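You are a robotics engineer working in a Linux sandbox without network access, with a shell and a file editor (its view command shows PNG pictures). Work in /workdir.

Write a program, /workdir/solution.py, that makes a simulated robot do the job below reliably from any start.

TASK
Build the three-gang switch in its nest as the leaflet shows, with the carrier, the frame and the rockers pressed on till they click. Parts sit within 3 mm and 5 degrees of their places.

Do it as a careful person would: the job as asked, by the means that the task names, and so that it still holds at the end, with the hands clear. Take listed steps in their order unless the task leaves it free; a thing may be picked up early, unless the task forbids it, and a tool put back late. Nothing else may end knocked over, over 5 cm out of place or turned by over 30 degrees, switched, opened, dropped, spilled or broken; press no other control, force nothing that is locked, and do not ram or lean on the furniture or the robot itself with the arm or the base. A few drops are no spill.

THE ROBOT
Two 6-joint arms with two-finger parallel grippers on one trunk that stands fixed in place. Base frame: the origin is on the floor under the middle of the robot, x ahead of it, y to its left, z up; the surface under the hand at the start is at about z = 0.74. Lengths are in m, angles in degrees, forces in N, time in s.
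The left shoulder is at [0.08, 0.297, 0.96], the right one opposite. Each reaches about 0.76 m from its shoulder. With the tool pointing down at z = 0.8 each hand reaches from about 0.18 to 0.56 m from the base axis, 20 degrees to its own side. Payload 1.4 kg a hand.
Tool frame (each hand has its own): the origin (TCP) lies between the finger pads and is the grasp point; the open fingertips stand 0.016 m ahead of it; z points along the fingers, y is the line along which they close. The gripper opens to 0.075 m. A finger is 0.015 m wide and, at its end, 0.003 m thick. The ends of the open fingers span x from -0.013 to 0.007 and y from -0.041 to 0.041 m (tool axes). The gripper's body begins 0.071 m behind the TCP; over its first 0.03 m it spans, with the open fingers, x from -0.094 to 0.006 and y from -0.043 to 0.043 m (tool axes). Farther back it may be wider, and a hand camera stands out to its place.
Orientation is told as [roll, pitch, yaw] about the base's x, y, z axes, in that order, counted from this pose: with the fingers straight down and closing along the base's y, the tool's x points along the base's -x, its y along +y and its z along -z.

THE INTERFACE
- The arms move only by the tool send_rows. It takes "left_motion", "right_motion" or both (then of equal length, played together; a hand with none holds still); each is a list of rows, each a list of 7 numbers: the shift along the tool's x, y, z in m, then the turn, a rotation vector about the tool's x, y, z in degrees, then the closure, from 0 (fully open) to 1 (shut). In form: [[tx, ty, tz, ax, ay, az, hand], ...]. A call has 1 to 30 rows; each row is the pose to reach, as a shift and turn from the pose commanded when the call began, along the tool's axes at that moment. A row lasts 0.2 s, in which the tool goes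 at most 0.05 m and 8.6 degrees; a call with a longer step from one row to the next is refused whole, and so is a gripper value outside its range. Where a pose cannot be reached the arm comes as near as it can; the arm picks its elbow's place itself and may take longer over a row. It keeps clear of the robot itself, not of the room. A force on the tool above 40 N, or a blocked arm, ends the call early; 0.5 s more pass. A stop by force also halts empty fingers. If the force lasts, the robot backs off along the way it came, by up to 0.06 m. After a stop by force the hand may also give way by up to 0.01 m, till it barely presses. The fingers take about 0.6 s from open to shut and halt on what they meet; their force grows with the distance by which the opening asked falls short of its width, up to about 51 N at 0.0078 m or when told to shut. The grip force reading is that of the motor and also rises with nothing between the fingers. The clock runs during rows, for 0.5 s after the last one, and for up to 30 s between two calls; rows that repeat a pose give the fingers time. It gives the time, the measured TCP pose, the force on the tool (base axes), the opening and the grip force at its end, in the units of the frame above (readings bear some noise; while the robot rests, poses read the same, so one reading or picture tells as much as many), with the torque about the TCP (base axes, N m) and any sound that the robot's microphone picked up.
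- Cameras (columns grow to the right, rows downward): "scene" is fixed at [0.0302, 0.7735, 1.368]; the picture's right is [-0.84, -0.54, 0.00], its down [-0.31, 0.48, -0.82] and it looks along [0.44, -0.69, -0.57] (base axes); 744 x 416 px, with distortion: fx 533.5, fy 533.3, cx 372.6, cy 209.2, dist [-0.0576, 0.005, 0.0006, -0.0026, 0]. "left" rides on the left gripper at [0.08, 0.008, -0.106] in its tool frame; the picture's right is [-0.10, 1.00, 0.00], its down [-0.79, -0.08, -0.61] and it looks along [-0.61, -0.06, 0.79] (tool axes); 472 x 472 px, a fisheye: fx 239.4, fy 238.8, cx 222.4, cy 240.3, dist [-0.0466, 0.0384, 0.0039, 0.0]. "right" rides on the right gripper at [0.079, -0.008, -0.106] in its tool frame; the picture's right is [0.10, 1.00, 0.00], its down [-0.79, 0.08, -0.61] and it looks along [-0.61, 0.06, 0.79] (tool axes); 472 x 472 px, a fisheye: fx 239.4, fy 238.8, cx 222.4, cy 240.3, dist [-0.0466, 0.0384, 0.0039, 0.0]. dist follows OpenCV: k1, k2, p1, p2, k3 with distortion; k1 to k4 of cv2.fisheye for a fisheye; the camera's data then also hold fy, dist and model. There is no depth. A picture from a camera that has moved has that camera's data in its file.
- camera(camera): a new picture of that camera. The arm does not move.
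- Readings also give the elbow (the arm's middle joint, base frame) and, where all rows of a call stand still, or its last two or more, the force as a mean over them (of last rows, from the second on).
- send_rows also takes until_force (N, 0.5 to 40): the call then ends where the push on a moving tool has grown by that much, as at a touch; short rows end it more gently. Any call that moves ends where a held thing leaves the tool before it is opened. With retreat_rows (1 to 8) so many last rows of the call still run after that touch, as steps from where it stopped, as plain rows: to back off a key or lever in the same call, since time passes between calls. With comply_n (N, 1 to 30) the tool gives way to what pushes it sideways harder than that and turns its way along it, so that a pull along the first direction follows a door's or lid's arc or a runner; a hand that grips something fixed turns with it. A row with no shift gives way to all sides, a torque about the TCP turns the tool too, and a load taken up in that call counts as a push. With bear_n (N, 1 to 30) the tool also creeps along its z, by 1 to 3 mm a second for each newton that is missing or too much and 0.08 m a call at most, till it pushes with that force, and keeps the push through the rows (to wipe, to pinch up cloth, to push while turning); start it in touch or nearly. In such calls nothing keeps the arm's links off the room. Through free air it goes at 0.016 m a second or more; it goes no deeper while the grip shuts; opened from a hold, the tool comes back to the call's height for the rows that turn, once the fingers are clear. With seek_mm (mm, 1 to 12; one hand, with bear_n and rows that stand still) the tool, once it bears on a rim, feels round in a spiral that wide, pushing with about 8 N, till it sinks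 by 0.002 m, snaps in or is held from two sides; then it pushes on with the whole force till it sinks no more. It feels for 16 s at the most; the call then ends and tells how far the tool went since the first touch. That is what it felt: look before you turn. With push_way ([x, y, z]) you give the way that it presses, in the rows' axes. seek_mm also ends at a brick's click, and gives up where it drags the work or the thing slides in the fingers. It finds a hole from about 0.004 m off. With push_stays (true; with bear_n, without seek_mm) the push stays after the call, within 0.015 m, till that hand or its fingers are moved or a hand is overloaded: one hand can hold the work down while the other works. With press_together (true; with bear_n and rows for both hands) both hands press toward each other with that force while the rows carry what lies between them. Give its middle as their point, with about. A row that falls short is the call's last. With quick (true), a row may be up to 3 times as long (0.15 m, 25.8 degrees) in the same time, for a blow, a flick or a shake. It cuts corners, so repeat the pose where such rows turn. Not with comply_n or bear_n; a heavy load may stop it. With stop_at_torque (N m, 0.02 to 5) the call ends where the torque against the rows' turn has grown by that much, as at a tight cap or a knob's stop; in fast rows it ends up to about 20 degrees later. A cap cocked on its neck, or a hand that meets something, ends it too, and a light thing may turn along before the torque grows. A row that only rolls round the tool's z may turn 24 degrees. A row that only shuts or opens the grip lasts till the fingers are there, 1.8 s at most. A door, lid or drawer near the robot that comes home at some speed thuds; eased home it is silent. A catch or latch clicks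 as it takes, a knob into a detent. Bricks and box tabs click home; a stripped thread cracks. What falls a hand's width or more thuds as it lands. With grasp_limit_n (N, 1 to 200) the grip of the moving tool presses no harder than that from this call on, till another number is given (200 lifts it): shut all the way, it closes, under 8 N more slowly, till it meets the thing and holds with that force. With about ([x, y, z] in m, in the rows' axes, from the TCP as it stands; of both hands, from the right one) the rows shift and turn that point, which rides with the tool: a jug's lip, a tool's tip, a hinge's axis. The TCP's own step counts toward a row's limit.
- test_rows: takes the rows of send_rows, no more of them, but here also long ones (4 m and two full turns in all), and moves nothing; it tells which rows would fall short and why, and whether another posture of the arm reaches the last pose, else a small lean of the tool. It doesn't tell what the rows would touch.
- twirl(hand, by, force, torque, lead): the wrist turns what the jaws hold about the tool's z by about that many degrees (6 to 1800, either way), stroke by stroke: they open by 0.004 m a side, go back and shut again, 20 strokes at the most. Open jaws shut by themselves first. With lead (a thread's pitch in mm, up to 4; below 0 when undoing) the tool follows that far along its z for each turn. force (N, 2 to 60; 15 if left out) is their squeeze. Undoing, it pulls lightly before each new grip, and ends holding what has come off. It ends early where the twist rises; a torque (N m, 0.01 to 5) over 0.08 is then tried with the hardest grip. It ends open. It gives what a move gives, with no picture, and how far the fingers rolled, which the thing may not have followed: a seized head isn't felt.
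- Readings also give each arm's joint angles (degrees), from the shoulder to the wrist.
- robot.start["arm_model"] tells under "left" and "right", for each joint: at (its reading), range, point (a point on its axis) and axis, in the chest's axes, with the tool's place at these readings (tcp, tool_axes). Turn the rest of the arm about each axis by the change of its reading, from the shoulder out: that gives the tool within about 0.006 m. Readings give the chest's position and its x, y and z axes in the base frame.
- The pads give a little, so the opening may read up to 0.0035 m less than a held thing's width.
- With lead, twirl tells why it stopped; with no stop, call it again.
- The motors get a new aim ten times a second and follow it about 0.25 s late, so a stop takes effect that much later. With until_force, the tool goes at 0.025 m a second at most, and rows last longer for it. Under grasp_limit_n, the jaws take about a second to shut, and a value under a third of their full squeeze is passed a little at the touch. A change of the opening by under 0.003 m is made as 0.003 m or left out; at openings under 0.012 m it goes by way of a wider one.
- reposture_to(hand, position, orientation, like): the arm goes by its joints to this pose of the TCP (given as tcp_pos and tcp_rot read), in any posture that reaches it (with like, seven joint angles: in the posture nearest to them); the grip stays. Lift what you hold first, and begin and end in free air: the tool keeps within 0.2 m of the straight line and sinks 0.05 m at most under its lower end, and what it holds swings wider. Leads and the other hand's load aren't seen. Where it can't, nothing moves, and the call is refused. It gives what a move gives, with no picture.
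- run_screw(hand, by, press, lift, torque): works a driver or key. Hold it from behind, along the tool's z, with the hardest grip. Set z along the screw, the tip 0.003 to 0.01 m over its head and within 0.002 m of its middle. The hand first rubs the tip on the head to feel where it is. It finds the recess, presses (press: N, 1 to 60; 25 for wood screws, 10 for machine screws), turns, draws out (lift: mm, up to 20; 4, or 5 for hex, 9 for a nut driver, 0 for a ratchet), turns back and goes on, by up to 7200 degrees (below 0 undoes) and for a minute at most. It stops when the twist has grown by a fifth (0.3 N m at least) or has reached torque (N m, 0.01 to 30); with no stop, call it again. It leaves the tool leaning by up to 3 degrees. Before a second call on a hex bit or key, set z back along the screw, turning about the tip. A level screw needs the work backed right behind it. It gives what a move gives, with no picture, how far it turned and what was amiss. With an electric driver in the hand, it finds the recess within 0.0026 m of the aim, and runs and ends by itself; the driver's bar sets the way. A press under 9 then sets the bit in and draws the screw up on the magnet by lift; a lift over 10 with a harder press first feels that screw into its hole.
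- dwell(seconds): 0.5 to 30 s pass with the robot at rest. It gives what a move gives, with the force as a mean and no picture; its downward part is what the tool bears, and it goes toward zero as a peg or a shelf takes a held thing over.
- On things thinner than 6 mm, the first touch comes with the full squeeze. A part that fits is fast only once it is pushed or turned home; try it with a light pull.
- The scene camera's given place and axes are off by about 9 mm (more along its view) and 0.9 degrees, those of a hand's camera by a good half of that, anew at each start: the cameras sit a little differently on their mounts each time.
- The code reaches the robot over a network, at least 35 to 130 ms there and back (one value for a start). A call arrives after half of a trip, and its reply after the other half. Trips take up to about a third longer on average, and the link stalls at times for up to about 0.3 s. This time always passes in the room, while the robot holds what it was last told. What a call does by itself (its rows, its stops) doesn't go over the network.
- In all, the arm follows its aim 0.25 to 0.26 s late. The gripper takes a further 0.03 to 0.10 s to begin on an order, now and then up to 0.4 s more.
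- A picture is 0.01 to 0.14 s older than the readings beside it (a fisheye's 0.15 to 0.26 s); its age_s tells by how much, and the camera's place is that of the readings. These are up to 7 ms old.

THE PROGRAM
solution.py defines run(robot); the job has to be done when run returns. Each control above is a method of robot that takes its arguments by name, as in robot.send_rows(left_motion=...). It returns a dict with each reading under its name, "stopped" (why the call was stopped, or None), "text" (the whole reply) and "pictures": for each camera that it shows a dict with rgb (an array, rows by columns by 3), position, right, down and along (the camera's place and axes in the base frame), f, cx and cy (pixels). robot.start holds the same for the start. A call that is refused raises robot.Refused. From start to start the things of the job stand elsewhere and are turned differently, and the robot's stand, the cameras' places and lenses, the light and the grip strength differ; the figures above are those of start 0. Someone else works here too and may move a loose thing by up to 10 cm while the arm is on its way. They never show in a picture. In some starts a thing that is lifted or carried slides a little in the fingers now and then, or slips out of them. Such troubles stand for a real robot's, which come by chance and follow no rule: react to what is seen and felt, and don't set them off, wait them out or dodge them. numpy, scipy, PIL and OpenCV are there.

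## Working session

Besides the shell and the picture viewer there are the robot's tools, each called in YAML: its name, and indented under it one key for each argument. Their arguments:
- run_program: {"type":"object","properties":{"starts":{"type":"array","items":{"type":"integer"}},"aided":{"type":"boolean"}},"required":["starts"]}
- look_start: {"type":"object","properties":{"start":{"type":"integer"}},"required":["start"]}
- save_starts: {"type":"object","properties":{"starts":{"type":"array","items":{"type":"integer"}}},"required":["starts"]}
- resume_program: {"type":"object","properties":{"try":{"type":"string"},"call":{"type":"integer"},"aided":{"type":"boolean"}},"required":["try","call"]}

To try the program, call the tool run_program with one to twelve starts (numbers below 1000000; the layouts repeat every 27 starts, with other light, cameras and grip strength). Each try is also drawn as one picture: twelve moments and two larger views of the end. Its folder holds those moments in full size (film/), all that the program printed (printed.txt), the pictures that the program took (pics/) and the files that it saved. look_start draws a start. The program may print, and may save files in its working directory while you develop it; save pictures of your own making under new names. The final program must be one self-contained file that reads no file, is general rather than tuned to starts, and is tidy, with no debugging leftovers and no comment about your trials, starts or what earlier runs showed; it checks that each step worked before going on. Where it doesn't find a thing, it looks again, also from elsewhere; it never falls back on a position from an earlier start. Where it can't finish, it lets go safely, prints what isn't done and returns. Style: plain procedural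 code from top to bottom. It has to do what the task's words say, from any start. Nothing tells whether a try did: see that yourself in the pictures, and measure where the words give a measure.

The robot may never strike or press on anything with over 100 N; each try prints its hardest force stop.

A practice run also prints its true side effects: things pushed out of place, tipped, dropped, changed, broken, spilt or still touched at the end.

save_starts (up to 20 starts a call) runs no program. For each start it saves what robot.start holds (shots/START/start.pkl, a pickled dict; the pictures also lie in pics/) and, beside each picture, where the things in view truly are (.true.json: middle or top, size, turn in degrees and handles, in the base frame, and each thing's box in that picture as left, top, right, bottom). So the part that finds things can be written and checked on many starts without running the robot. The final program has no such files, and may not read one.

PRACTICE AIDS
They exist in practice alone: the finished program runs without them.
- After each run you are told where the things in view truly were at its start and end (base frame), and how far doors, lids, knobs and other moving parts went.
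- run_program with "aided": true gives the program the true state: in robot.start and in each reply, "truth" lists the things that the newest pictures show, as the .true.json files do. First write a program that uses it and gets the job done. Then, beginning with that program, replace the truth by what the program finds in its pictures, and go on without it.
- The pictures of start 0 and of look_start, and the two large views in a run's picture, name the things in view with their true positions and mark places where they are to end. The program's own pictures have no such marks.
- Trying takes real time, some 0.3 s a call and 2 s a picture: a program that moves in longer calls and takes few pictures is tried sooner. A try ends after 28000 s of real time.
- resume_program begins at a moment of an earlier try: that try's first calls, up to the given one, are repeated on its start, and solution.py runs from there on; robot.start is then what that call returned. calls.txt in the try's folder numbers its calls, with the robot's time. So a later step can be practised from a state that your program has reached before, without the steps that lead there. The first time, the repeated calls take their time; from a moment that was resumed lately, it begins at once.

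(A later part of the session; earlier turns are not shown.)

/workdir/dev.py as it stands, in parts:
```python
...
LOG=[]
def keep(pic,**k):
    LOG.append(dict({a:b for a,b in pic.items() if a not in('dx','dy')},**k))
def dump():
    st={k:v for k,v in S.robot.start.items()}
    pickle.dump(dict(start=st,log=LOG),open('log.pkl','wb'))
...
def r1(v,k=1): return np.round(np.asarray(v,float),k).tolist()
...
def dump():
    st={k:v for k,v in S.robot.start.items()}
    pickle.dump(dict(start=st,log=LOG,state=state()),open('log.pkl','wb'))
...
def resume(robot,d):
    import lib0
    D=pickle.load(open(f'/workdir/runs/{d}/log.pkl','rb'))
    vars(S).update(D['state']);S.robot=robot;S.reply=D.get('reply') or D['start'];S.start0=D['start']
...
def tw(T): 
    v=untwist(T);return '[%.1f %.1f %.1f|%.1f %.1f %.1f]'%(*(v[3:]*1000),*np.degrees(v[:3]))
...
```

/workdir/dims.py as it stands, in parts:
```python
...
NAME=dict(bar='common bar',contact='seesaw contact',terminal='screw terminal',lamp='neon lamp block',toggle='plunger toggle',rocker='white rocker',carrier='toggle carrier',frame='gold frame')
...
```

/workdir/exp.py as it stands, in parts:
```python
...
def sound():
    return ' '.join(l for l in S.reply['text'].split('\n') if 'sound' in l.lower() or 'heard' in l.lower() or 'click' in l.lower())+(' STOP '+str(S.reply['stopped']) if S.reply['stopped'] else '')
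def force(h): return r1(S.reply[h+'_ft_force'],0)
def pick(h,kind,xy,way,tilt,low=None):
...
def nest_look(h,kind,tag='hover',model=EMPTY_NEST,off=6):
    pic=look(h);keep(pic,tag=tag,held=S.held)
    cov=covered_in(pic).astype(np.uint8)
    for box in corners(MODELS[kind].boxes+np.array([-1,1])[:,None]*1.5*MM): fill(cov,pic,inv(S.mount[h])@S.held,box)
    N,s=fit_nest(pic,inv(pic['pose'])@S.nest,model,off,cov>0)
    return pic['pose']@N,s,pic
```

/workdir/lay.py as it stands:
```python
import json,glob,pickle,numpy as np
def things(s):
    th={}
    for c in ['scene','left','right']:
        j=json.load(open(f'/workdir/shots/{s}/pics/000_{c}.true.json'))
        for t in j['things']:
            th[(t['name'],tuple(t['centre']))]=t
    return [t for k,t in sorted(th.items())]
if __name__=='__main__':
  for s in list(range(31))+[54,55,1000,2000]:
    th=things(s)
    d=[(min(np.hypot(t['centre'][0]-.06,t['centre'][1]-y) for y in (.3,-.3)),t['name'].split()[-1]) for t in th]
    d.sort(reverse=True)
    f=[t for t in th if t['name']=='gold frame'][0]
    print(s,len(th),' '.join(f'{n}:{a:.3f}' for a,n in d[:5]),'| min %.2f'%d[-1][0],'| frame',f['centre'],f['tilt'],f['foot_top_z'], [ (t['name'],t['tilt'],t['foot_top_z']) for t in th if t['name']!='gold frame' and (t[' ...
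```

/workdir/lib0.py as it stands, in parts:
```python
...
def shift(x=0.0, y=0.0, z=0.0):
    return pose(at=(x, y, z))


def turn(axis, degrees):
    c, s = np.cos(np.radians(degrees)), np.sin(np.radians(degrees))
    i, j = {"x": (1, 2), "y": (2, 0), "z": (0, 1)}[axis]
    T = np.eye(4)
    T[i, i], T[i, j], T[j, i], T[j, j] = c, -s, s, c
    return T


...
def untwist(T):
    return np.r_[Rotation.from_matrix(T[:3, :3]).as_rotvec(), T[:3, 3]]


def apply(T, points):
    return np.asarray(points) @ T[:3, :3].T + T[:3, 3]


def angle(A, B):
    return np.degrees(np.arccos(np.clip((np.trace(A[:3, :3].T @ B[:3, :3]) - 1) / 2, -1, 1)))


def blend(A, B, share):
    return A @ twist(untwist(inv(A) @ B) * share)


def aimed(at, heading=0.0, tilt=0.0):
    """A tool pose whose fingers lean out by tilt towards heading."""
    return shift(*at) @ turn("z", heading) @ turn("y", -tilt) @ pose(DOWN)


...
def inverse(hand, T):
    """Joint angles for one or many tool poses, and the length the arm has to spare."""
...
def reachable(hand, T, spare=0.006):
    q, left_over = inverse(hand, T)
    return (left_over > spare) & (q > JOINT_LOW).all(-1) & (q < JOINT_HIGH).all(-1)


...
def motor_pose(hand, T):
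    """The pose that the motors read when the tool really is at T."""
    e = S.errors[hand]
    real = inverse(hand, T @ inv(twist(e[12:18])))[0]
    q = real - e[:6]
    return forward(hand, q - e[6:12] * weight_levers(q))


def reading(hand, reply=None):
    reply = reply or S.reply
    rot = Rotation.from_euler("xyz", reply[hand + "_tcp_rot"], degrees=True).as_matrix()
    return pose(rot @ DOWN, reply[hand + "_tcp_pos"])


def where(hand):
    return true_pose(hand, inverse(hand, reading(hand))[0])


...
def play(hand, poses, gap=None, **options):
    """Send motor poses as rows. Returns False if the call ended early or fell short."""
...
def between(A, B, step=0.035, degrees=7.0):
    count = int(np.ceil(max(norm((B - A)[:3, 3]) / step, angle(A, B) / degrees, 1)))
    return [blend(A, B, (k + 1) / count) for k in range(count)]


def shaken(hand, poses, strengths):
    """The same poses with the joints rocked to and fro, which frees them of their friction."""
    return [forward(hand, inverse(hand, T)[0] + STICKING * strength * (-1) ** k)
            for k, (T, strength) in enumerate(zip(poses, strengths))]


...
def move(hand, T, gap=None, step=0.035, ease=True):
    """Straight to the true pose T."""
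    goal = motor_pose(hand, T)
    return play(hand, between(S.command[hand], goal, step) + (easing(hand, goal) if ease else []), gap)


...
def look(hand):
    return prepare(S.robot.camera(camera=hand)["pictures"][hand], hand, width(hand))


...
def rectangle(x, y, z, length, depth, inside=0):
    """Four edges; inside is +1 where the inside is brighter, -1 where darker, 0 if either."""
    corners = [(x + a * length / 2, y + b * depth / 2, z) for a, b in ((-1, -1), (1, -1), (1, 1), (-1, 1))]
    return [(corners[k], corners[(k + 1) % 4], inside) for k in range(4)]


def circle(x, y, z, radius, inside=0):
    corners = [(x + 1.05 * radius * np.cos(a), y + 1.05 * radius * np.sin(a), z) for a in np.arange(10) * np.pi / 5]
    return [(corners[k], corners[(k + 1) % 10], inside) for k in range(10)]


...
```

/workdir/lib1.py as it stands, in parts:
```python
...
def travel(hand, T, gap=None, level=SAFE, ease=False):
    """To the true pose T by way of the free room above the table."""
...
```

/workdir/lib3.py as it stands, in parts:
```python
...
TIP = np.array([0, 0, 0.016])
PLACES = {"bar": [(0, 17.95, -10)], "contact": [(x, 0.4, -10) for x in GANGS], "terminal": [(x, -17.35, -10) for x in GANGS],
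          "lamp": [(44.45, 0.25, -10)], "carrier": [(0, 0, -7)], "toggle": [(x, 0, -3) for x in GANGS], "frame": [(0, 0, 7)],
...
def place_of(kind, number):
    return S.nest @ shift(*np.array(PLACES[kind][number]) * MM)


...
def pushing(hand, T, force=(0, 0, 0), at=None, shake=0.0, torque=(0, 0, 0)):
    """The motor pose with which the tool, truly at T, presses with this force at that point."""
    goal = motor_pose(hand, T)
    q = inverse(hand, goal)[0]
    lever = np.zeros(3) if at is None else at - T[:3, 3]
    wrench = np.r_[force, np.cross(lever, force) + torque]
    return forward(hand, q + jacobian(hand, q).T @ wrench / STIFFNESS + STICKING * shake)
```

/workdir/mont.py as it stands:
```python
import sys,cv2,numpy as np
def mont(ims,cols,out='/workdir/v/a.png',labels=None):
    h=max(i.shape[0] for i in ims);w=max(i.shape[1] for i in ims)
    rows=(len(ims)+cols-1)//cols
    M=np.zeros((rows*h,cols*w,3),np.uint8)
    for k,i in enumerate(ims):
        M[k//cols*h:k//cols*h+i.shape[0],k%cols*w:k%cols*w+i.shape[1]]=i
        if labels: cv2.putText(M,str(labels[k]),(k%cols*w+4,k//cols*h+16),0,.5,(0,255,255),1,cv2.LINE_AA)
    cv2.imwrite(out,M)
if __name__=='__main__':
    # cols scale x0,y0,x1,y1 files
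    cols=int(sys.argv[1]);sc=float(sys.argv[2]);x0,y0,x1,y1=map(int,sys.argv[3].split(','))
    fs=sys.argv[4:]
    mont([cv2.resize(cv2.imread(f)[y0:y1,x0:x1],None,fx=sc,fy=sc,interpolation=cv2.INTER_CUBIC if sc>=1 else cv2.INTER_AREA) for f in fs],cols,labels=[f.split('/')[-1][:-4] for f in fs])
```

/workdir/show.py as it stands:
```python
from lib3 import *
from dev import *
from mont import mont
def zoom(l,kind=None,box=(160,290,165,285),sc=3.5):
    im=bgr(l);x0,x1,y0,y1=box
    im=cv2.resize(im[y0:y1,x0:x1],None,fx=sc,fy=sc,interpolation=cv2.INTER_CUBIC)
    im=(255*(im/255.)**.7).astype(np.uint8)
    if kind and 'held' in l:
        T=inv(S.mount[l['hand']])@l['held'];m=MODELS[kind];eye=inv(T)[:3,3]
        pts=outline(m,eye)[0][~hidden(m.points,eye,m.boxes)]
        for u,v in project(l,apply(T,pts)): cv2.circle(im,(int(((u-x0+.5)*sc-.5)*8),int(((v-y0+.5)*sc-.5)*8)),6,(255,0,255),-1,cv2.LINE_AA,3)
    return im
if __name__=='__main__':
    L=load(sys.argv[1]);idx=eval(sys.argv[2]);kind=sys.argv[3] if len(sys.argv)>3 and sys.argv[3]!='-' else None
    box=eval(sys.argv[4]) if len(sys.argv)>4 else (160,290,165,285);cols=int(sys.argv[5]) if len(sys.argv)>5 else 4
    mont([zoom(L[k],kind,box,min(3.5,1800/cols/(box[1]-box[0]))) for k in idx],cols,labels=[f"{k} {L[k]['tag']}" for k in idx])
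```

View /workdir/v/a.png

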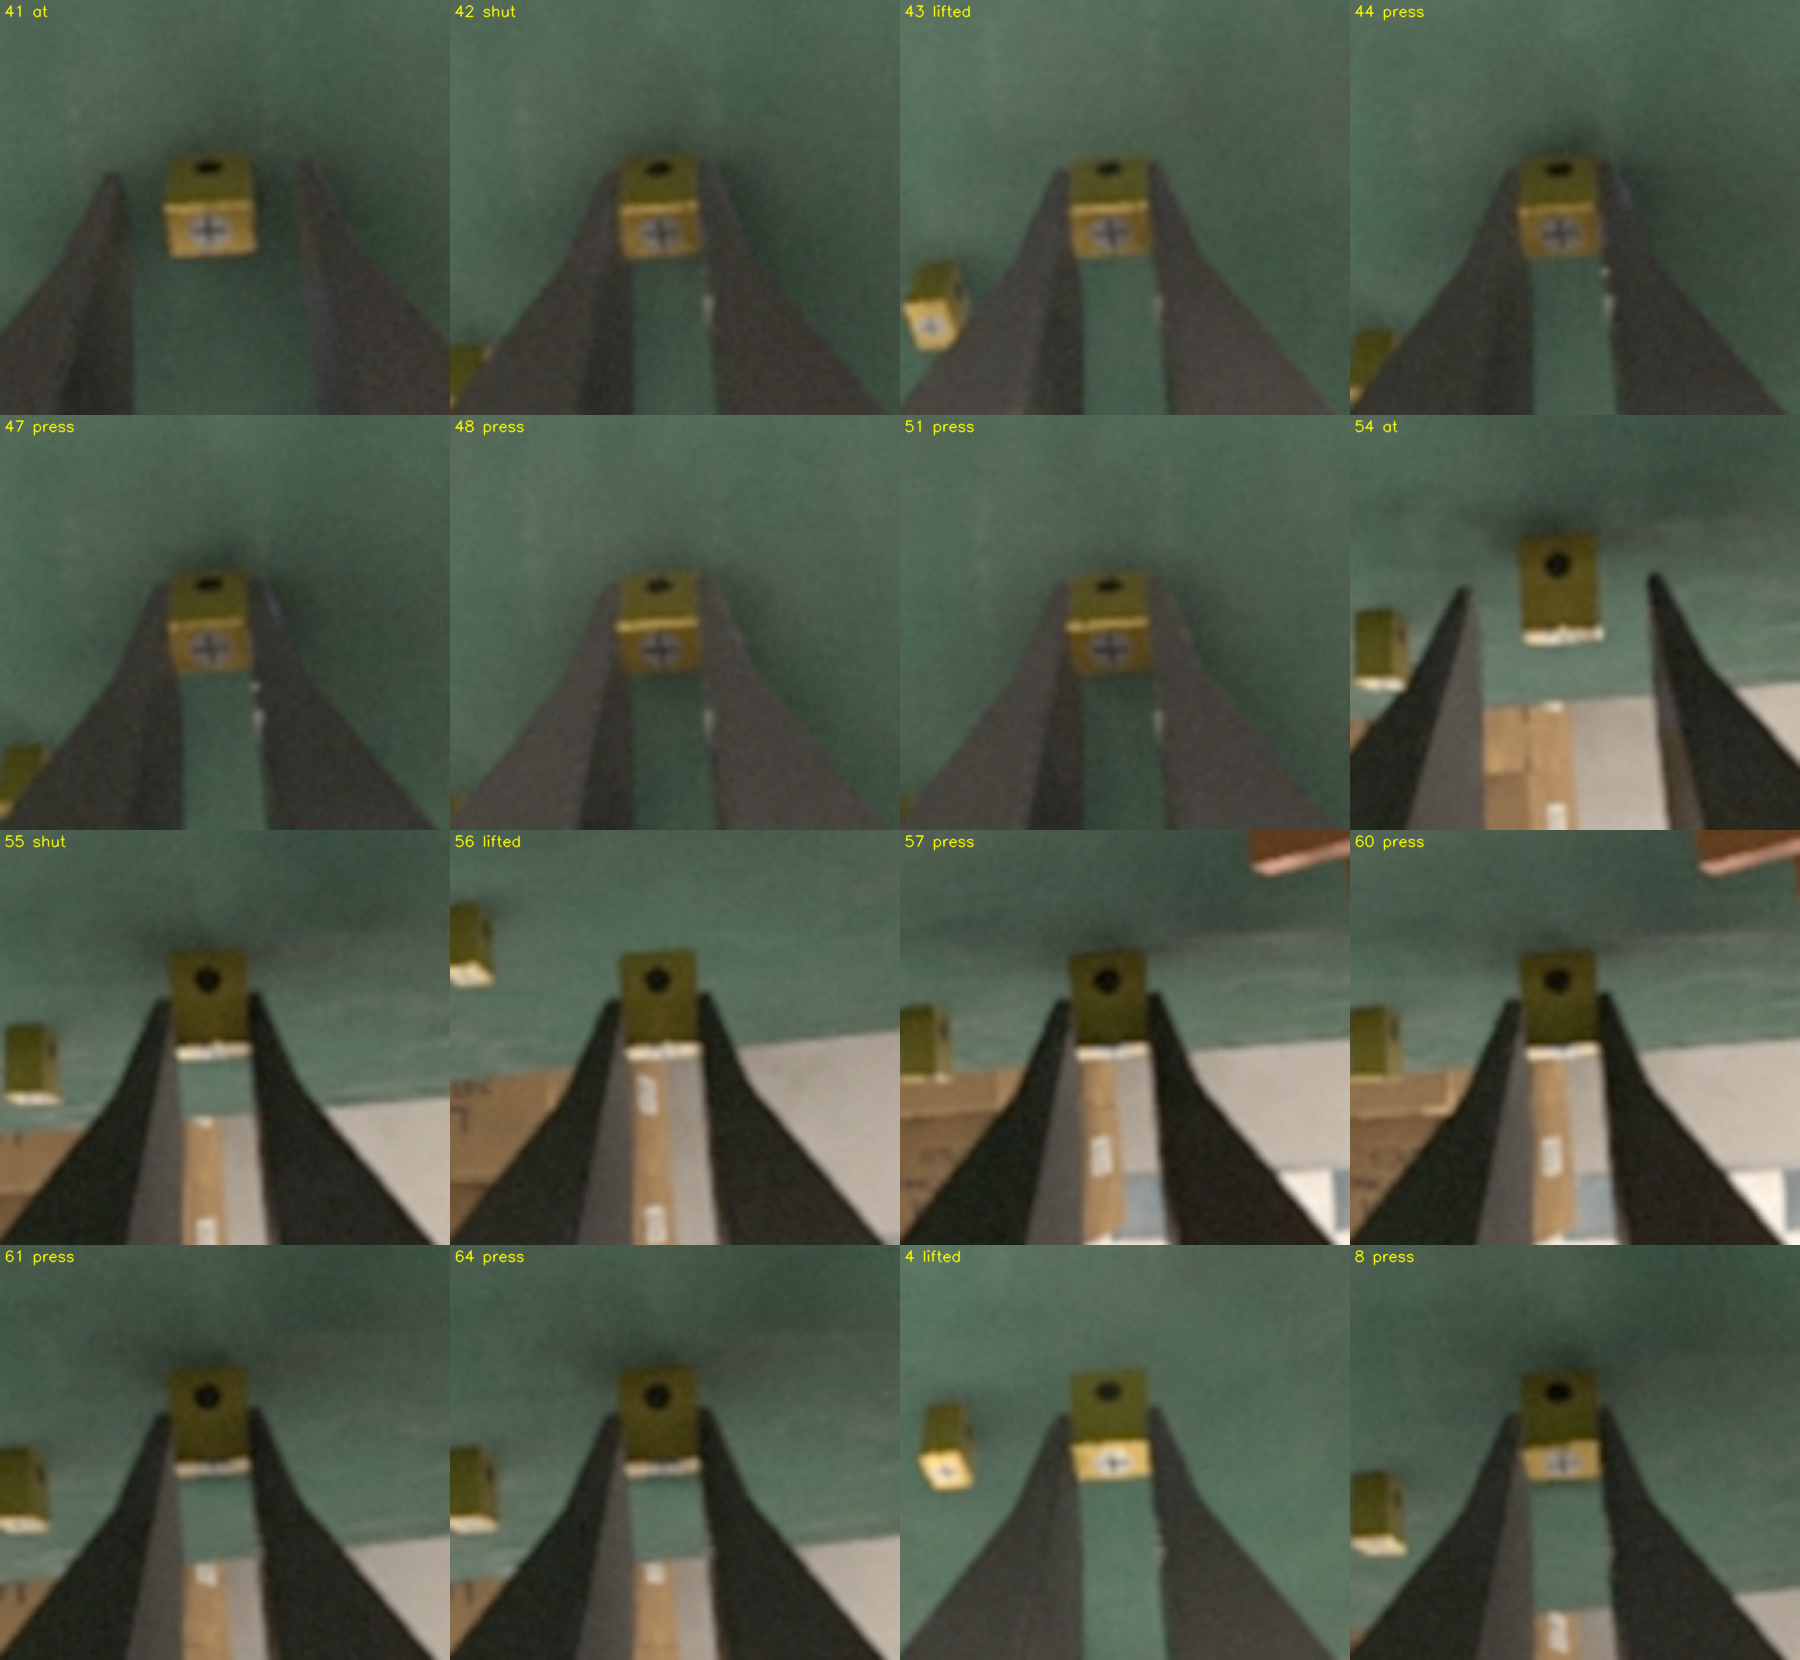

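View /workdir/v/leaf.png

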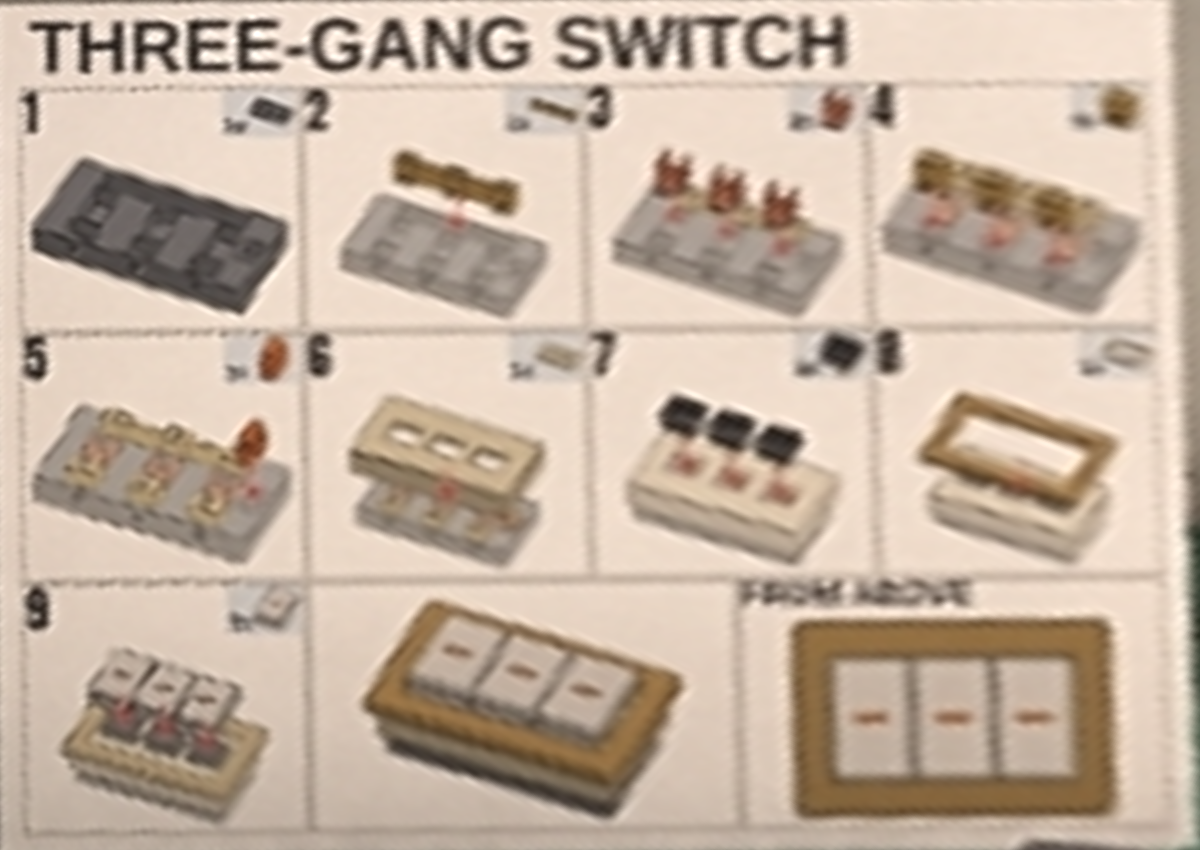

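```bash
cd /workdir
cat > solution.py <<'E'
import sys;sys.path.insert(0,'/workdir')
from exp import *
def glide(h,A,B,FA,FB,n,at,shake=0.0):
    return [pushing(h,blend(A,B,(k+1)/n)@inv(S.held),np.array(FA)+(np.array(FB)-FA)*(k+1)/n,at,shake*(-1)**k) for k in range(n)]
def run(robot):
  try:
    resume(robot,'011_start18');h='left';kind='terminal';xy=(.488,.363)
    pick(h,kind,xy,90,22,11.5)
    S.held=[l for l in LOG if l['tag']=='lifted'][-1]['held']
    rng=np.random.default_rng(1)
    P=place_of(kind,1)@shift(z=.010)
    travel(h,shift(z=.012)@P@inv(S.held),ease=True)
    N,s,pic=nest_look(h,kind);print('nest',s,tw(inv(S.nest)@N))
    P=N@inv(S.nest)@P
    rel=lambda:tw(inv(P)@where(h)@S.held)
    for k in range(10):
        e=rng.uniform(-1.5,1.5,2)*MM;Q=P@shift(*e)
        sx,sy=1,-1;c=np.array([sx*7,sy*5,0])*MM
        def lean(m,z,share=1): return Q@shift(*c)@shift(-sx*m*MM,-sy*m*MM,z*MM)@turn('y',sx*6*share)@turn('x',-sy*9*share)@shift(*-c)
        at=apply(Q,c);R=Q[:3,:3];F=lambda l,d:R@[sx*l,sy*l,-d]
        move(h,lean(2.5,4)@inv(S.held),ease=True);out=[rel()]
        play(h,glide(h,lean(2.5,4),lean(2.5,-2),F(0,0),F(0,0),6,at,.6)+glide(h,lean(2.5,-2),lean(2.5,-2),F(0,0),F(0,2),4,at,.6));out.append(rel())
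        play(h,glide(h,lean(2.5,-2),lean(-1,-3),F(0,2),F(1.5,2),10,at,.6));out.append(rel())
        play(h,glide(h,lean(-1,-3),lean(-1,-5,0),F(1.5,2),F(1,2),10,at,.6));out.append(rel())
        play(h,glide(h,lean(-1,-5,0),lean(0,-10,0),F(1,2),F(0,3),8,at,.6));out.append(rel())
        print(k,r1(e/MM),*out,sound());keep(look(h),tag='in',held=S.held)
        U=where(h);play(h,between(S.command[h],motor_pose(h,U),.005));play(h,shaken(h,between(S.command[h],motor_pose(h,shift(z=.018)@U),.003),[.6]*20))
    for k in range(6):
        e=rng.uniform(-2,2,2)*MM;Q=P@shift(*e)
        move(h,shift(z=.003)@Q@inv(S.held),ease=True);a=rel();t=S.reply['time_s']
        way=S.command[h][:3,:3].T@[0,0,-1]
        S.reply=robot.send_rows(**{h+'_motion':[[0,0,0,0,0,0,1]]*5},bear_n=6,seek_mm=4,push_way=way.tolist());S.command[h]=reading(h)
        print('seek',r1(e/MM),a,rel(),'%.1f s'%(S.reply['time_s']-t),S.reply['text'].split('time_s')[0][:250].replace('\n',' '));keep(look(h),tag='seek',held=S.held)
        U=where(h);play(h,shaken(h,between(S.command[h],motor_pose(h,shift(z=.018)@U),.003),[.6]*20))
  finally: dump()
E
```

```text
(no output)
```

resume_program:
  try: "011_start18"
  call: 70

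```text
start 18: the program ran to its end; ended at 490 s after 125 calls; force stops 0; side effects: gang terminal0 is still touched; picture: runs/017_start18/film.png
truly, at the start (base frame, m): common bar middle [0.498, 0.199, 0.749], turned 39.0 degrees; neon lamp block middle [0.425, 0.092, 0.749], turned -15.0 degrees; screw terminal middle [0.488, 0.373, 0.749], turned 169.0 degrees; seesaw contact middle [0.352, -0.023, 0.749], turned 143.0 degrees; plunger toggle middle [0.65, -0.013, 0.753], turned 17.0 degrees; screw terminal middle [0.541, 0.411, 0.749], turned -100.0 degrees; seesaw contact middle [0.613, 0.186, 0.749], turned -31.0 degrees; plunger toggle middle [0.387, -0.088, 0.753], turned -50.0 degrees; screw terminal middle [0.588, -0.064, 0.749], turned -15.0 degrees; seesaw contact middle [0.439, 0.272, 0.749], turned 119.0 degrees; plunger toggle middle [0.625, -0.279, 0.753], turned -160.0 degrees; toggle carrier middle [0.399, 0.18, 0.749], turned -85.0 degrees; gold frame middle [0.512, -0.213, 0.744], turned -140.0 degrees; white rocker middle [0.376, 0.021, 0.746], turned -89.0 degrees; white rocker middle [0.739, -0.214, 0.746], turned -38.0 degrees; white rocker middle [0.531, -0.107, 0.746], turned 128.0 degrees
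truly, at the end (base frame, m): common bar middle [0.498, 0.199, 0.749], turned 39.0 degrees; neon lamp block middle [0.425, 0.092, 0.749], turned -15.0 degrees; screw terminal middle [0.5, 0.031, 0.765], turned 92.0 degrees; seesaw contact middle [0.352, -0.023, 0.749], turned 143.0 degrees; plunger toggle middle [0.65, -0.013, 0.753], turned 17.0 degrees; screw terminal middle [0.541, 0.411, 0.749], turned -100.0 degrees; seesaw contact middle [0.613, 0.186, 0.749], turned -31.0 degrees; plunger toggle middle [0.387, -0.088, 0.753], turned -50.0 degrees; screw terminal middle [0.588, -0.064, 0.749], turned -15.0 degrees; plunger toggle middle [0.625, -0.279, 0.753], turned -160.0 degrees; toggle carrier middle [0.399, 0.18, 0.749], turned -85.0 degrees; gold frame middle [0.512, -0.213, 0.744], turned -140.0 degrees; white rocker middle [0.376, 0.021, 0.746], turned -89.0 degrees; white rocker middle [0.739, -0.214, 0.746], turned -38.0 degrees; white rocker middle [0.531, -0.107, 0.746], turned 128.0 degrees; switch housing middle [0.517, 0.03, 0.757], turned -90.0 degrees
terminal close 0.71 0.81 pre 0.86 [-0.1 -1.3 0.0|0.0 0.1 -2.1]
 at 0.85 [-0.2 -0.4 0.1|-0.0 0.0 0.1] grip off [1.4 1.1 1.9|0.1 -0.2 -0.1]
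 shut 0.82 [0.8 -0.2 0.0|0.1 0.5 -1.0] w 0.0126 58.6 in hand vs plan [-0.6 -1.1 -1.7|0.0 0.7 -0.8]
  lifted 0.73 [0.1 -0.4 -0.5|-0.1 -0.2 -0.2] w 0.0126
nest 0.8068013828249668 [-0.1 0.7 -0.2|-0.0 0.1 0.1]
0 [0.0, 1.4] [-2.9 3.5 3.8|8.9 6.2 -0.6] [-3.5 3.7 1.5|9.1 6.0 -0.5] [2.9 -3.2 1.2|8.3 5.6 -0.9] [1.7 -5.5 -4.9|-0.9 -0.0 -0.5] [-1.4 -2.9 -8.5|-0.8 0.3 -0.2] 
1 [-1.1, 1.3] [-3.2 2.7 1.6|8.7 6.2 -0.5] [-2.9 4.1 1.5|8.9 5.9 -0.5] [2.6 -1.0 0.8|8.7 5.5 -0.9] [7.1 -3.8 0.4|-0.6 -1.1 -0.6] [6.0 -0.9 0.3|-0.2 -1.1 -0.5] 
2 [-0.6, -0.2] [-4.5 2.7 4.2|8.9 6.1 -0.5] [-4.1 2.7 0.8|8.8 6.0 -0.3] [2.6 -3.6 -0.4|8.5 5.7 -0.8] [2.0 -5.8 -5.2|-0.5 -0.2 -0.5] [-0.5 -3.3 -9.5|-0.6 0.2 -0.1] 
3 [1.0, -0.3] [-0.1 2.5 6.2|9.1 5.9 -0.5] [-2.3 1.3 0.5|8.6 6.0 -0.5] [2.9 -3.2 -0.4|8.4 5.8 -0.8] [1.6 -5.2 -6.8|-0.8 0.1 -0.4] [-0.7 -3.4 -9.9|-0.6 0.2 -0.2] 
4 [0.1, -1.4] [-4.3 -1.0 2.4|8.5 6.3 -0.3] [-3.2 0.4 -0.2|8.5 6.1 -0.4] [2.8 -3.1 -0.7|8.6 5.7 -0.9] [2.3 -5.9 -6.3|-0.4 0.1 -0.2] [-0.5 -4.2 -9.7|-0.4 0.3 0.1] 
5 [0.8, 0.1] [-2.7 1.1 3.1|8.6 6.1 -0.6] [-2.6 2.1 0.1|9.0 6.0 -0.5] [2.9 -3.5 -0.5|8.3 5.7 -0.9] [2.2 -6.4 -7.4|-0.8 0.4 -0.4] [-0.3 -3.1 -10.2|-0.8 0.2 0.0] 
6 [-0.5, 0.9] [-4.7 2.1 2.0|8.8 6.2 -0.3] [-4.3 2.7 -0.4|8.8 6.1 -0.3] [2.7 -2.4 -1.3|8.4 5.5 -0.9] [1.3 -5.7 -7.3|-0.9 0.2 -0.4] [-0.8 -2.2 -10.6|-0.7 0.2 -0.4] 
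7 [-0.6, -0.1] [-3.4 2.1 4.1|8.9 6.0 -0.3] [-3.5 3.4 -0.5|8.9 6.0 -0.5] [2.6 -6.0 -2.5|7.8 5.7 -0.9] [1.9 -5.8 -7.3|-0.8 -0.1 -0.5] [-1.2 -3.8 -11.1|-0.8 0.3 -0.3] 
8 [-1.1, -0.3] [-5.9 0.7 1.4|8.5 6.3 -0.4] [-4.9 0.9 -1.4|8.6 6.0 -0.5] [2.3 -5.9 -2.2|7.8 5.4 -1.2] [1.6 -5.8 -6.1|-0.5 -0.0 -0.6] [-1.8 -3.1 -10.8|-0.5 0.1 -0.4] 
9 [-0.9, -0.7] [-4.7 0.0 1.4|8.6 6.3 -0.5] [-5.7 -0.4 -1.3|8.1 6.1 -0.7] [2.2 -5.8 -2.9|7.8 5.3 -1.1] [1.8 -6.2 -6.5|-0.9 -0.0 -0.5] [-0.7 -4.3 -10.6|-0.7 0.2 -0.3] 
seek [1.0, -0.9] [-0.7 -2.9 -0.7|-0.5 0.3 -0.0] [1.5 4.1 -3.0|4.3 -2.0 -0.2] 18.4 s 
seek [-0.1, 1.9] [-1.7 -5.7 -11.2|-1.8 0.4 -0.0] [0.7 -6.1 -12.0|0.5 -0.3 -0.1] 17.4 s 
seek [1.8, 0.9] [-1.0 -6.1 -11.4|-1.8 0.7 0.5] [-0.4 -5.7 -12.3|-0.6 0.3 -0.0] 17.4 s 
seek [0.2, -0.9] [-0.9 -6.1 -11.2|-1.2 0.3 0.7] [0.6 -6.2 -12.3|0.0 -0.1 0.4] 17.4 s 
seek [-1.4, 1.9] [-2.0 -5.4 -11.5|-2.2 0.3 -0.2] [-0.4 -5.5 -11.6|-0.6 0.1 -0.6] 17.6 s 
seek [0.1, -1.5] [-1.4 -5.9 -11.1|-1.0 0.3 0.7] [-0.5 -5.8 -12.1|0.2 0.0 0.6] 17.4 s
```

```bash
cd /workdir && python3 show.py 017_start18 "[4,5,6,7,8,10,13,15,16,17,18,21]" terminal "(150,300,150,290)" 4; tail -5 runs/017_start18/calls.txt
```

```text
191 466.4 s send_rows
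192 470.3 s send_rows
193 487.7 s send_rows
194 487.8 s camera
195 489.7 s send_rows
```

View /workdir/v/a.png

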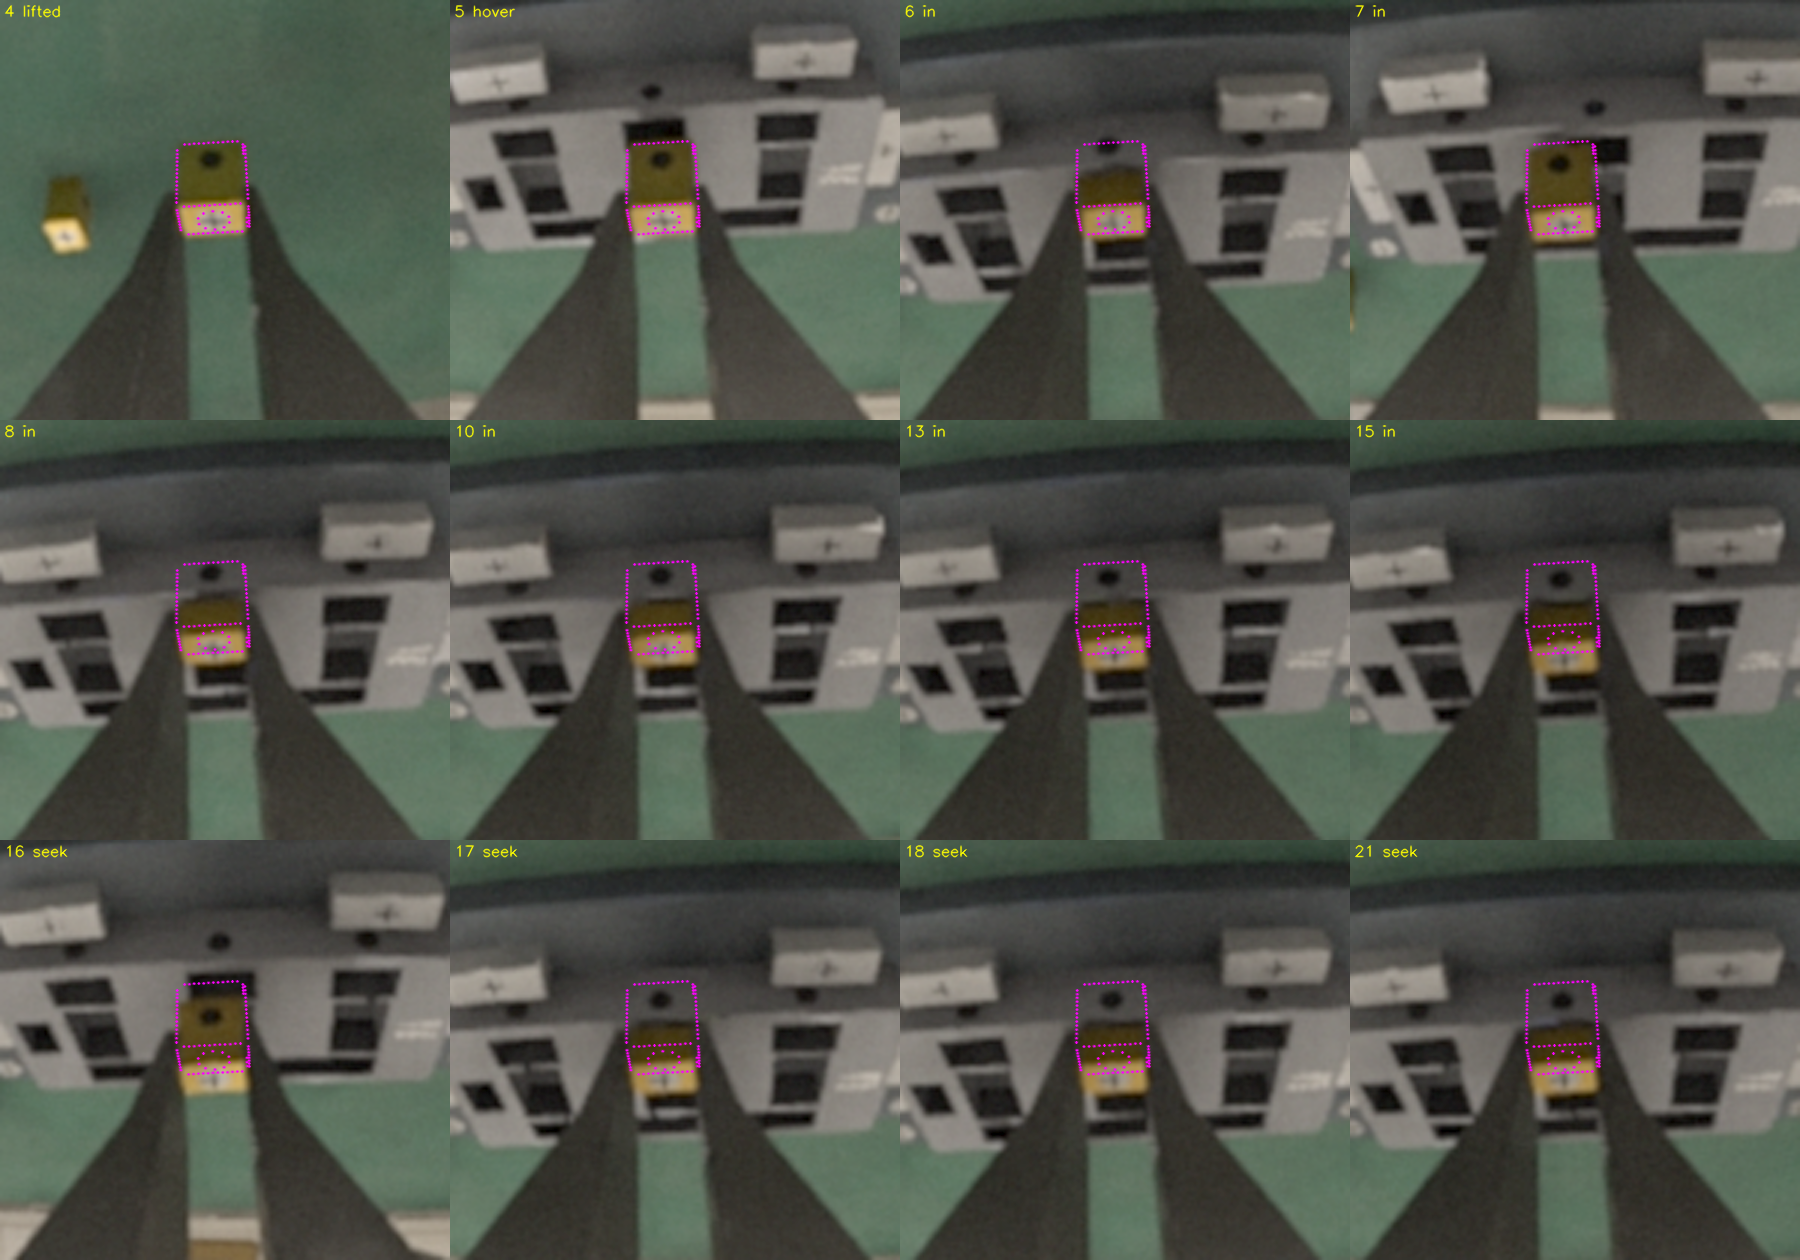

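```bash
cd /workdir
python3 -c "
from lay import *
import cv2
from dims import NAME
print(NAME)
seen={}
for s in range(27):
    for t in things(s): seen.setdefault(t['name'],t)
for n,t in seen.items(): print(n,{k:v for k,v in t.items() if k not in('name','box')})
" | cut -c1-260
```

```text
{'bar': 'common bar', 'contact': 'seesaw contact', 'terminal': 'screw terminal', 'lamp': 'neon lamp block', 'toggle': 'plunger toggle', 'rocker': 'white rocker', 'carrier': 'toggle carrier', 'frame': 'gold frame'}
common bar {'centre': [0.653, 0.076, 0.749], 'size': [0.072, 0.009, 0.018], 'yaw': 15.0, 'tilt': 0, 'foot_top_z': [0.74, 0.758]}
frame rest {'centre': [0.508, -0.32, 0.747], 'size': [0.076, 0.116, 0.014], 'yaw': -90.0, 'tilt': 0, 'foot_top_z': [0.74, 0.754]}
gold frame {'centre': [0.41, -0.134, 0.744], 'size': [0.118, 0.072, 0.009], 'yaw': 74.0, 'tilt': 0, 'foot_top_z': [0.74, 0.749]}
neon lamp block {'centre': [0.644, 0.028, 0.749], 'size': [0.008, 0.014, 0.018], 'yaw': 40.0, 'tilt': 0, 'foot_top_z': [0.74, 0.758]}
plunger toggle {'centre': [0.378, -0.369, 0.753], 'size': [0.024, 0.02, 0.026], 'yaw': 17.0, 'tilt': 0, 'foot_top_z': [0.74, 0.766]}
screw terminal {'centre': [0.53, 0.501, 0.749], 'size': [0.014, 0.01, 0.018], 'yaw': -2.0, 'tilt': 0, 'foot_top_z': [0.74, 0.758]}
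seesaw contact {'centre': [0.326, 0.359, 0.749], 'size': [0.012, 0.021, 0.018], 'yaw': -108.0, 'tilt': 0, 'foot_top_z': [0.74, 0.758]}
toggle carrier {'centre': [0.367, 0.029, 0.749], 'size': [0.109, 0.057, 0.018], 'yaw': -115.0, 'tilt': 0, 'foot_top_z': [0.74, 0.758]}
white rocker {'centre': [0.36, -0.086, 0.746], 'size': [0.029, 0.044, 0.012], 'yaw': 22.0, 'tilt': 0, 'foot_top_z': [0.74, 0.752]}
```

```bash
cd /workdir && cat > t10.py <<'E'
from lay import *
import cv2
from mont import mont
ims=[]
col={'bar':(0,160,200),'terminal':(0,200,220),'contact':(30,80,200),'block':(0,120,255),'carrier':(170,200,200),'toggle':(0,0,0),'frame':(60,170,220),'rocker':(200,200,200),'rest':(40,60,110),'rack':(40,60,110),'housing':(200,100,50)}
for s in range(27):
    im=np.full((215,385,3),255,np.uint8);f=lambda x,y:(int((0.58-y)*330*8),int((0.84-x)*330*8))
    for y in(.3,-.3):
        for r in(.49,.596,.674): cv2.circle(im,f(.06,y),int(r*330*8),(225,235,225),1,cv2.LINE_AA,3)
    for t in things(s):
        a=np.radians(t['yaw']);R=np.array([[np.cos(a),-np.sin(a)],[np.sin(a),np.cos(a)]])
        P=[f(*(R@[u*t['size'][0]/2,v*t['size'][1]/2]+t['centre'][:2])) for u,v in((1,1),(1,-1),(-1,-1),(-1,1))]
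        n=t['name'].split()[-1]
        if n in('rest','rack','frame'): cv2.polylines(im,[np.array(P)],True,col[n],1,cv2.LINE_AA,3)
        else: cv2.fillConvexPoly(im,np.array(P),col.get(n,(255,0,255)),cv2.LINE_AA,3)
    cv2.rectangle(im,(0,0),(384,214),(0,0,0));cv2.putText(im,str(s),(4,14),0,.5,(0,0,255));ims.append(im)
mont(ims,5)
E
python3 t10.py; grep -o '"name": "[a-z ]*"' -h -r shots/*/pics/*.true.json | sort | uniq -c
```

```text
    105 "name": "common bar"
      6 "name": "frame rest"
    105 "name": "gold frame"
    105 "name": "neon lamp block"
    312 "name": "plunger toggle"
    315 "name": "screw terminal"
    315 "name": "seesaw contact"
      3 "name": "switch housing"
    105 "name": "toggle carrier"
    309 "name": "white rocker"
```

View /workdir/v/a.png

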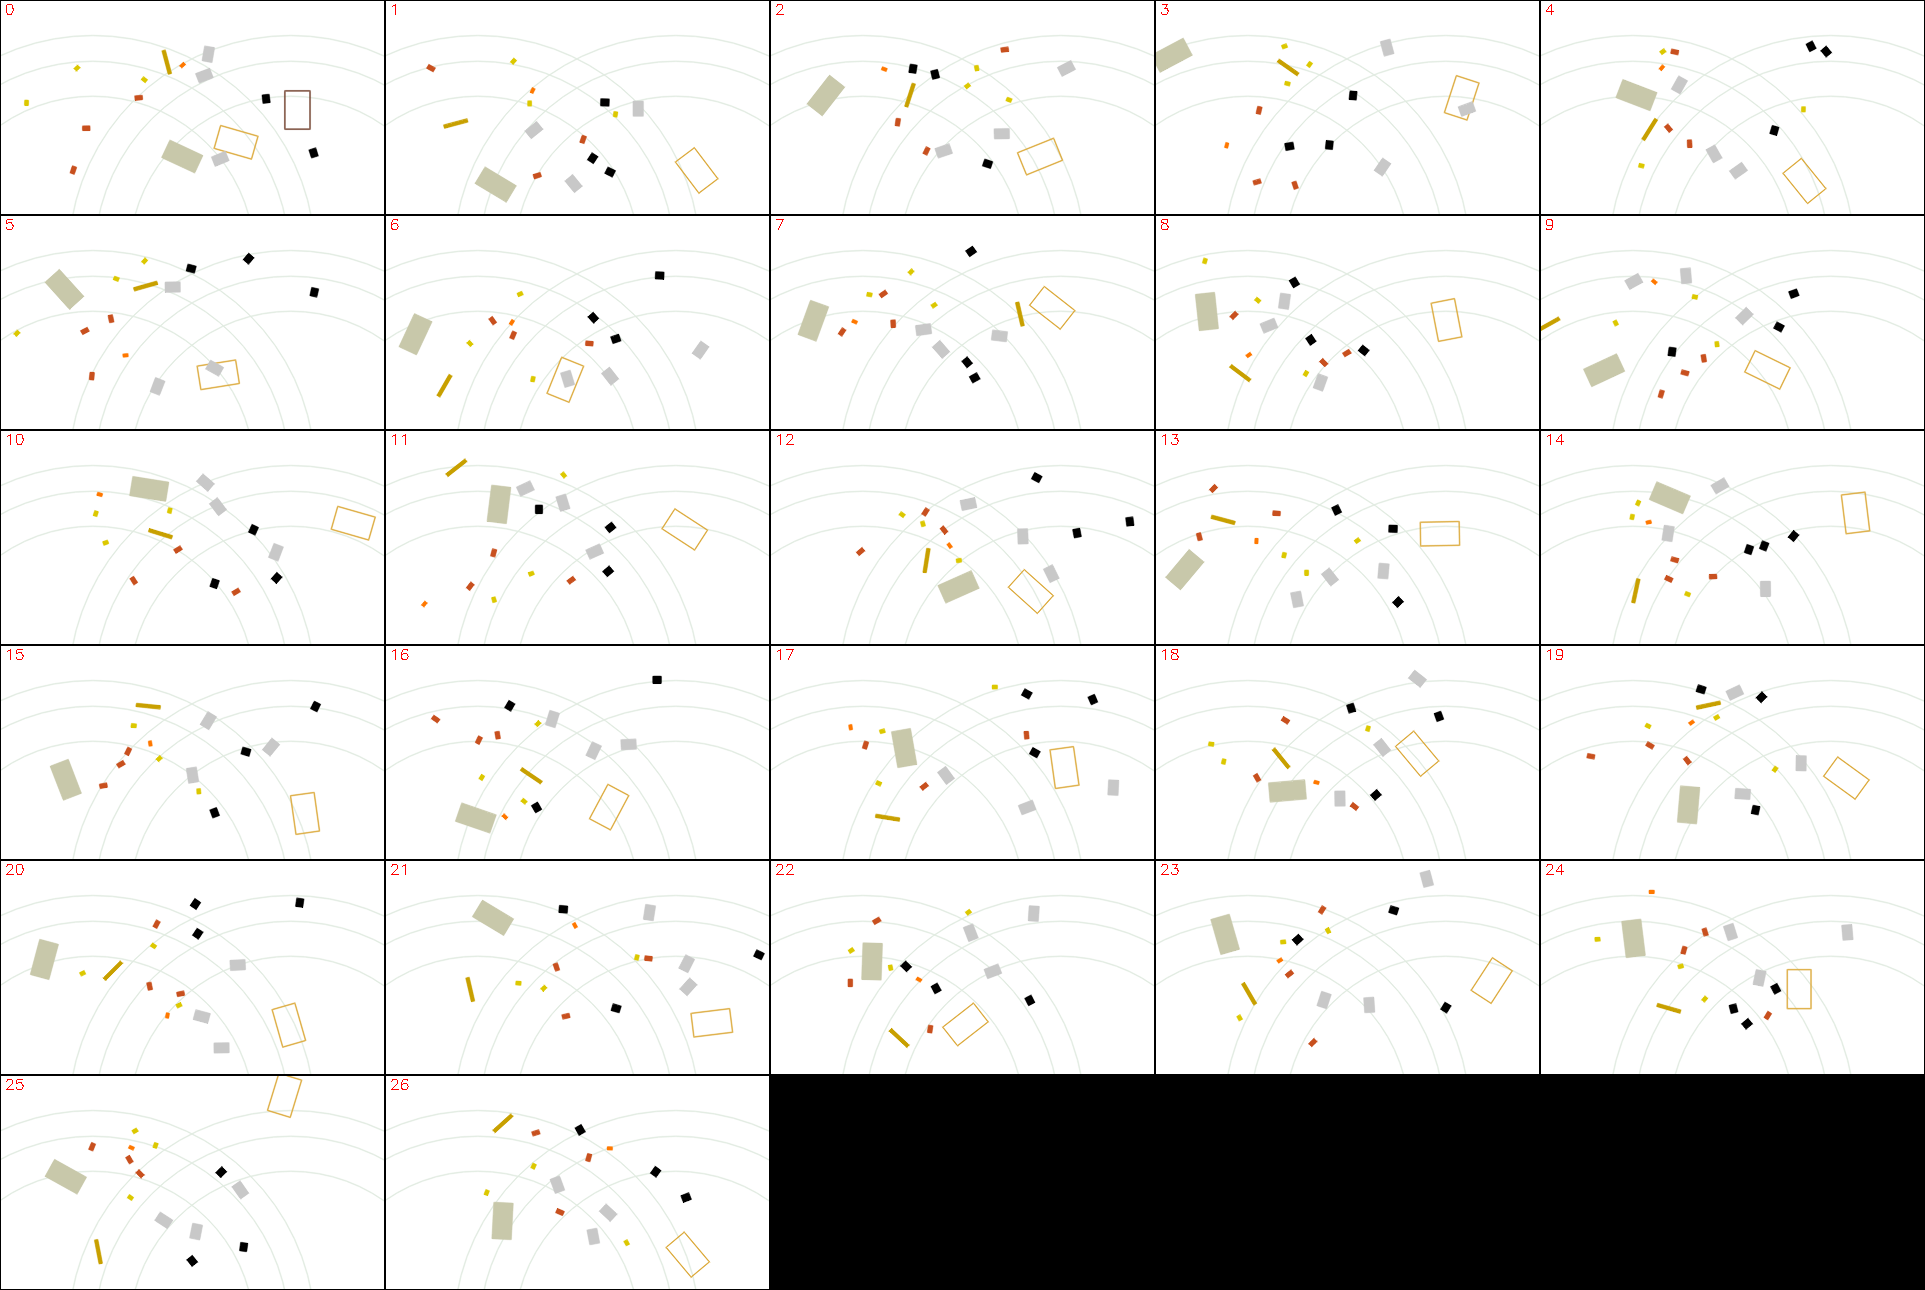

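```bash
cd /workdir && cat > solution.py <<'E'
import sys;sys.path.insert(0,'/workdir')
from exp import *
def run(robot):
  try:
    resume(robot,'011_start18');h='left'
    for tilt,hd,xy in((65,20,(.56,.52)),(55,20,(.56,.52)),(75,20,(.6,.53)),(-50,-90,(.34,.42)),(-60,-90,(.34,.42))):
        T=aimed((*xy,TABLE+.10),hd,tilt);print('tilt',tilt,reachable(h,T),reachable(h,shift(z=-.08)@T));travel(h,T,0.02,ease=True);out=[]
        for z in np.arange(.075,.0,-.008):
            T=aimed((*xy,TABLE+z),hd,tilt);move(h,T);W=where(h)
            out.append('%.0f:%.0f/%.1f'%(z/MM,(W[2,3]-TABLE)/MM,np.degrees(untwist(inv(T)@W)[1])))
            if W[2,3]-T[2,3]>.008 or angle(W,T)>3: break
        print(*out,'cam z %.0f'%((W@S.mount[h])[2,3]/MM-TABLE/MM),force(h));keep(look(h),tag='low')
    T=aimed((.4,.4,.85),10,50);travel(h,T)
    for r in(.70,.71,.72,.73,.74,.75):
        T=aimed((.06+r*np.cos(.2),.3+r*np.sin(.2),.81),11.5,55);ok=move(h,T);print(r,ok,'%.1f'%(inverse(h,motor_pose(h,T))[1]/MM),tw(inv(T)@where(h)),r1(S.reply[h+'_joint angles']))
    travel(h,aimed((.4,.4,.9),10,30))
    for h,T in(('left',aimed((.36,.06,.9),-90,60)),('right',aimed((.36,-.16,.92),90,75))): travel(h,T)
    keep(look('right'),tag='other');p=robot.camera(camera='scene')
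  finally: dump()
E
```

```text
(no output)
```

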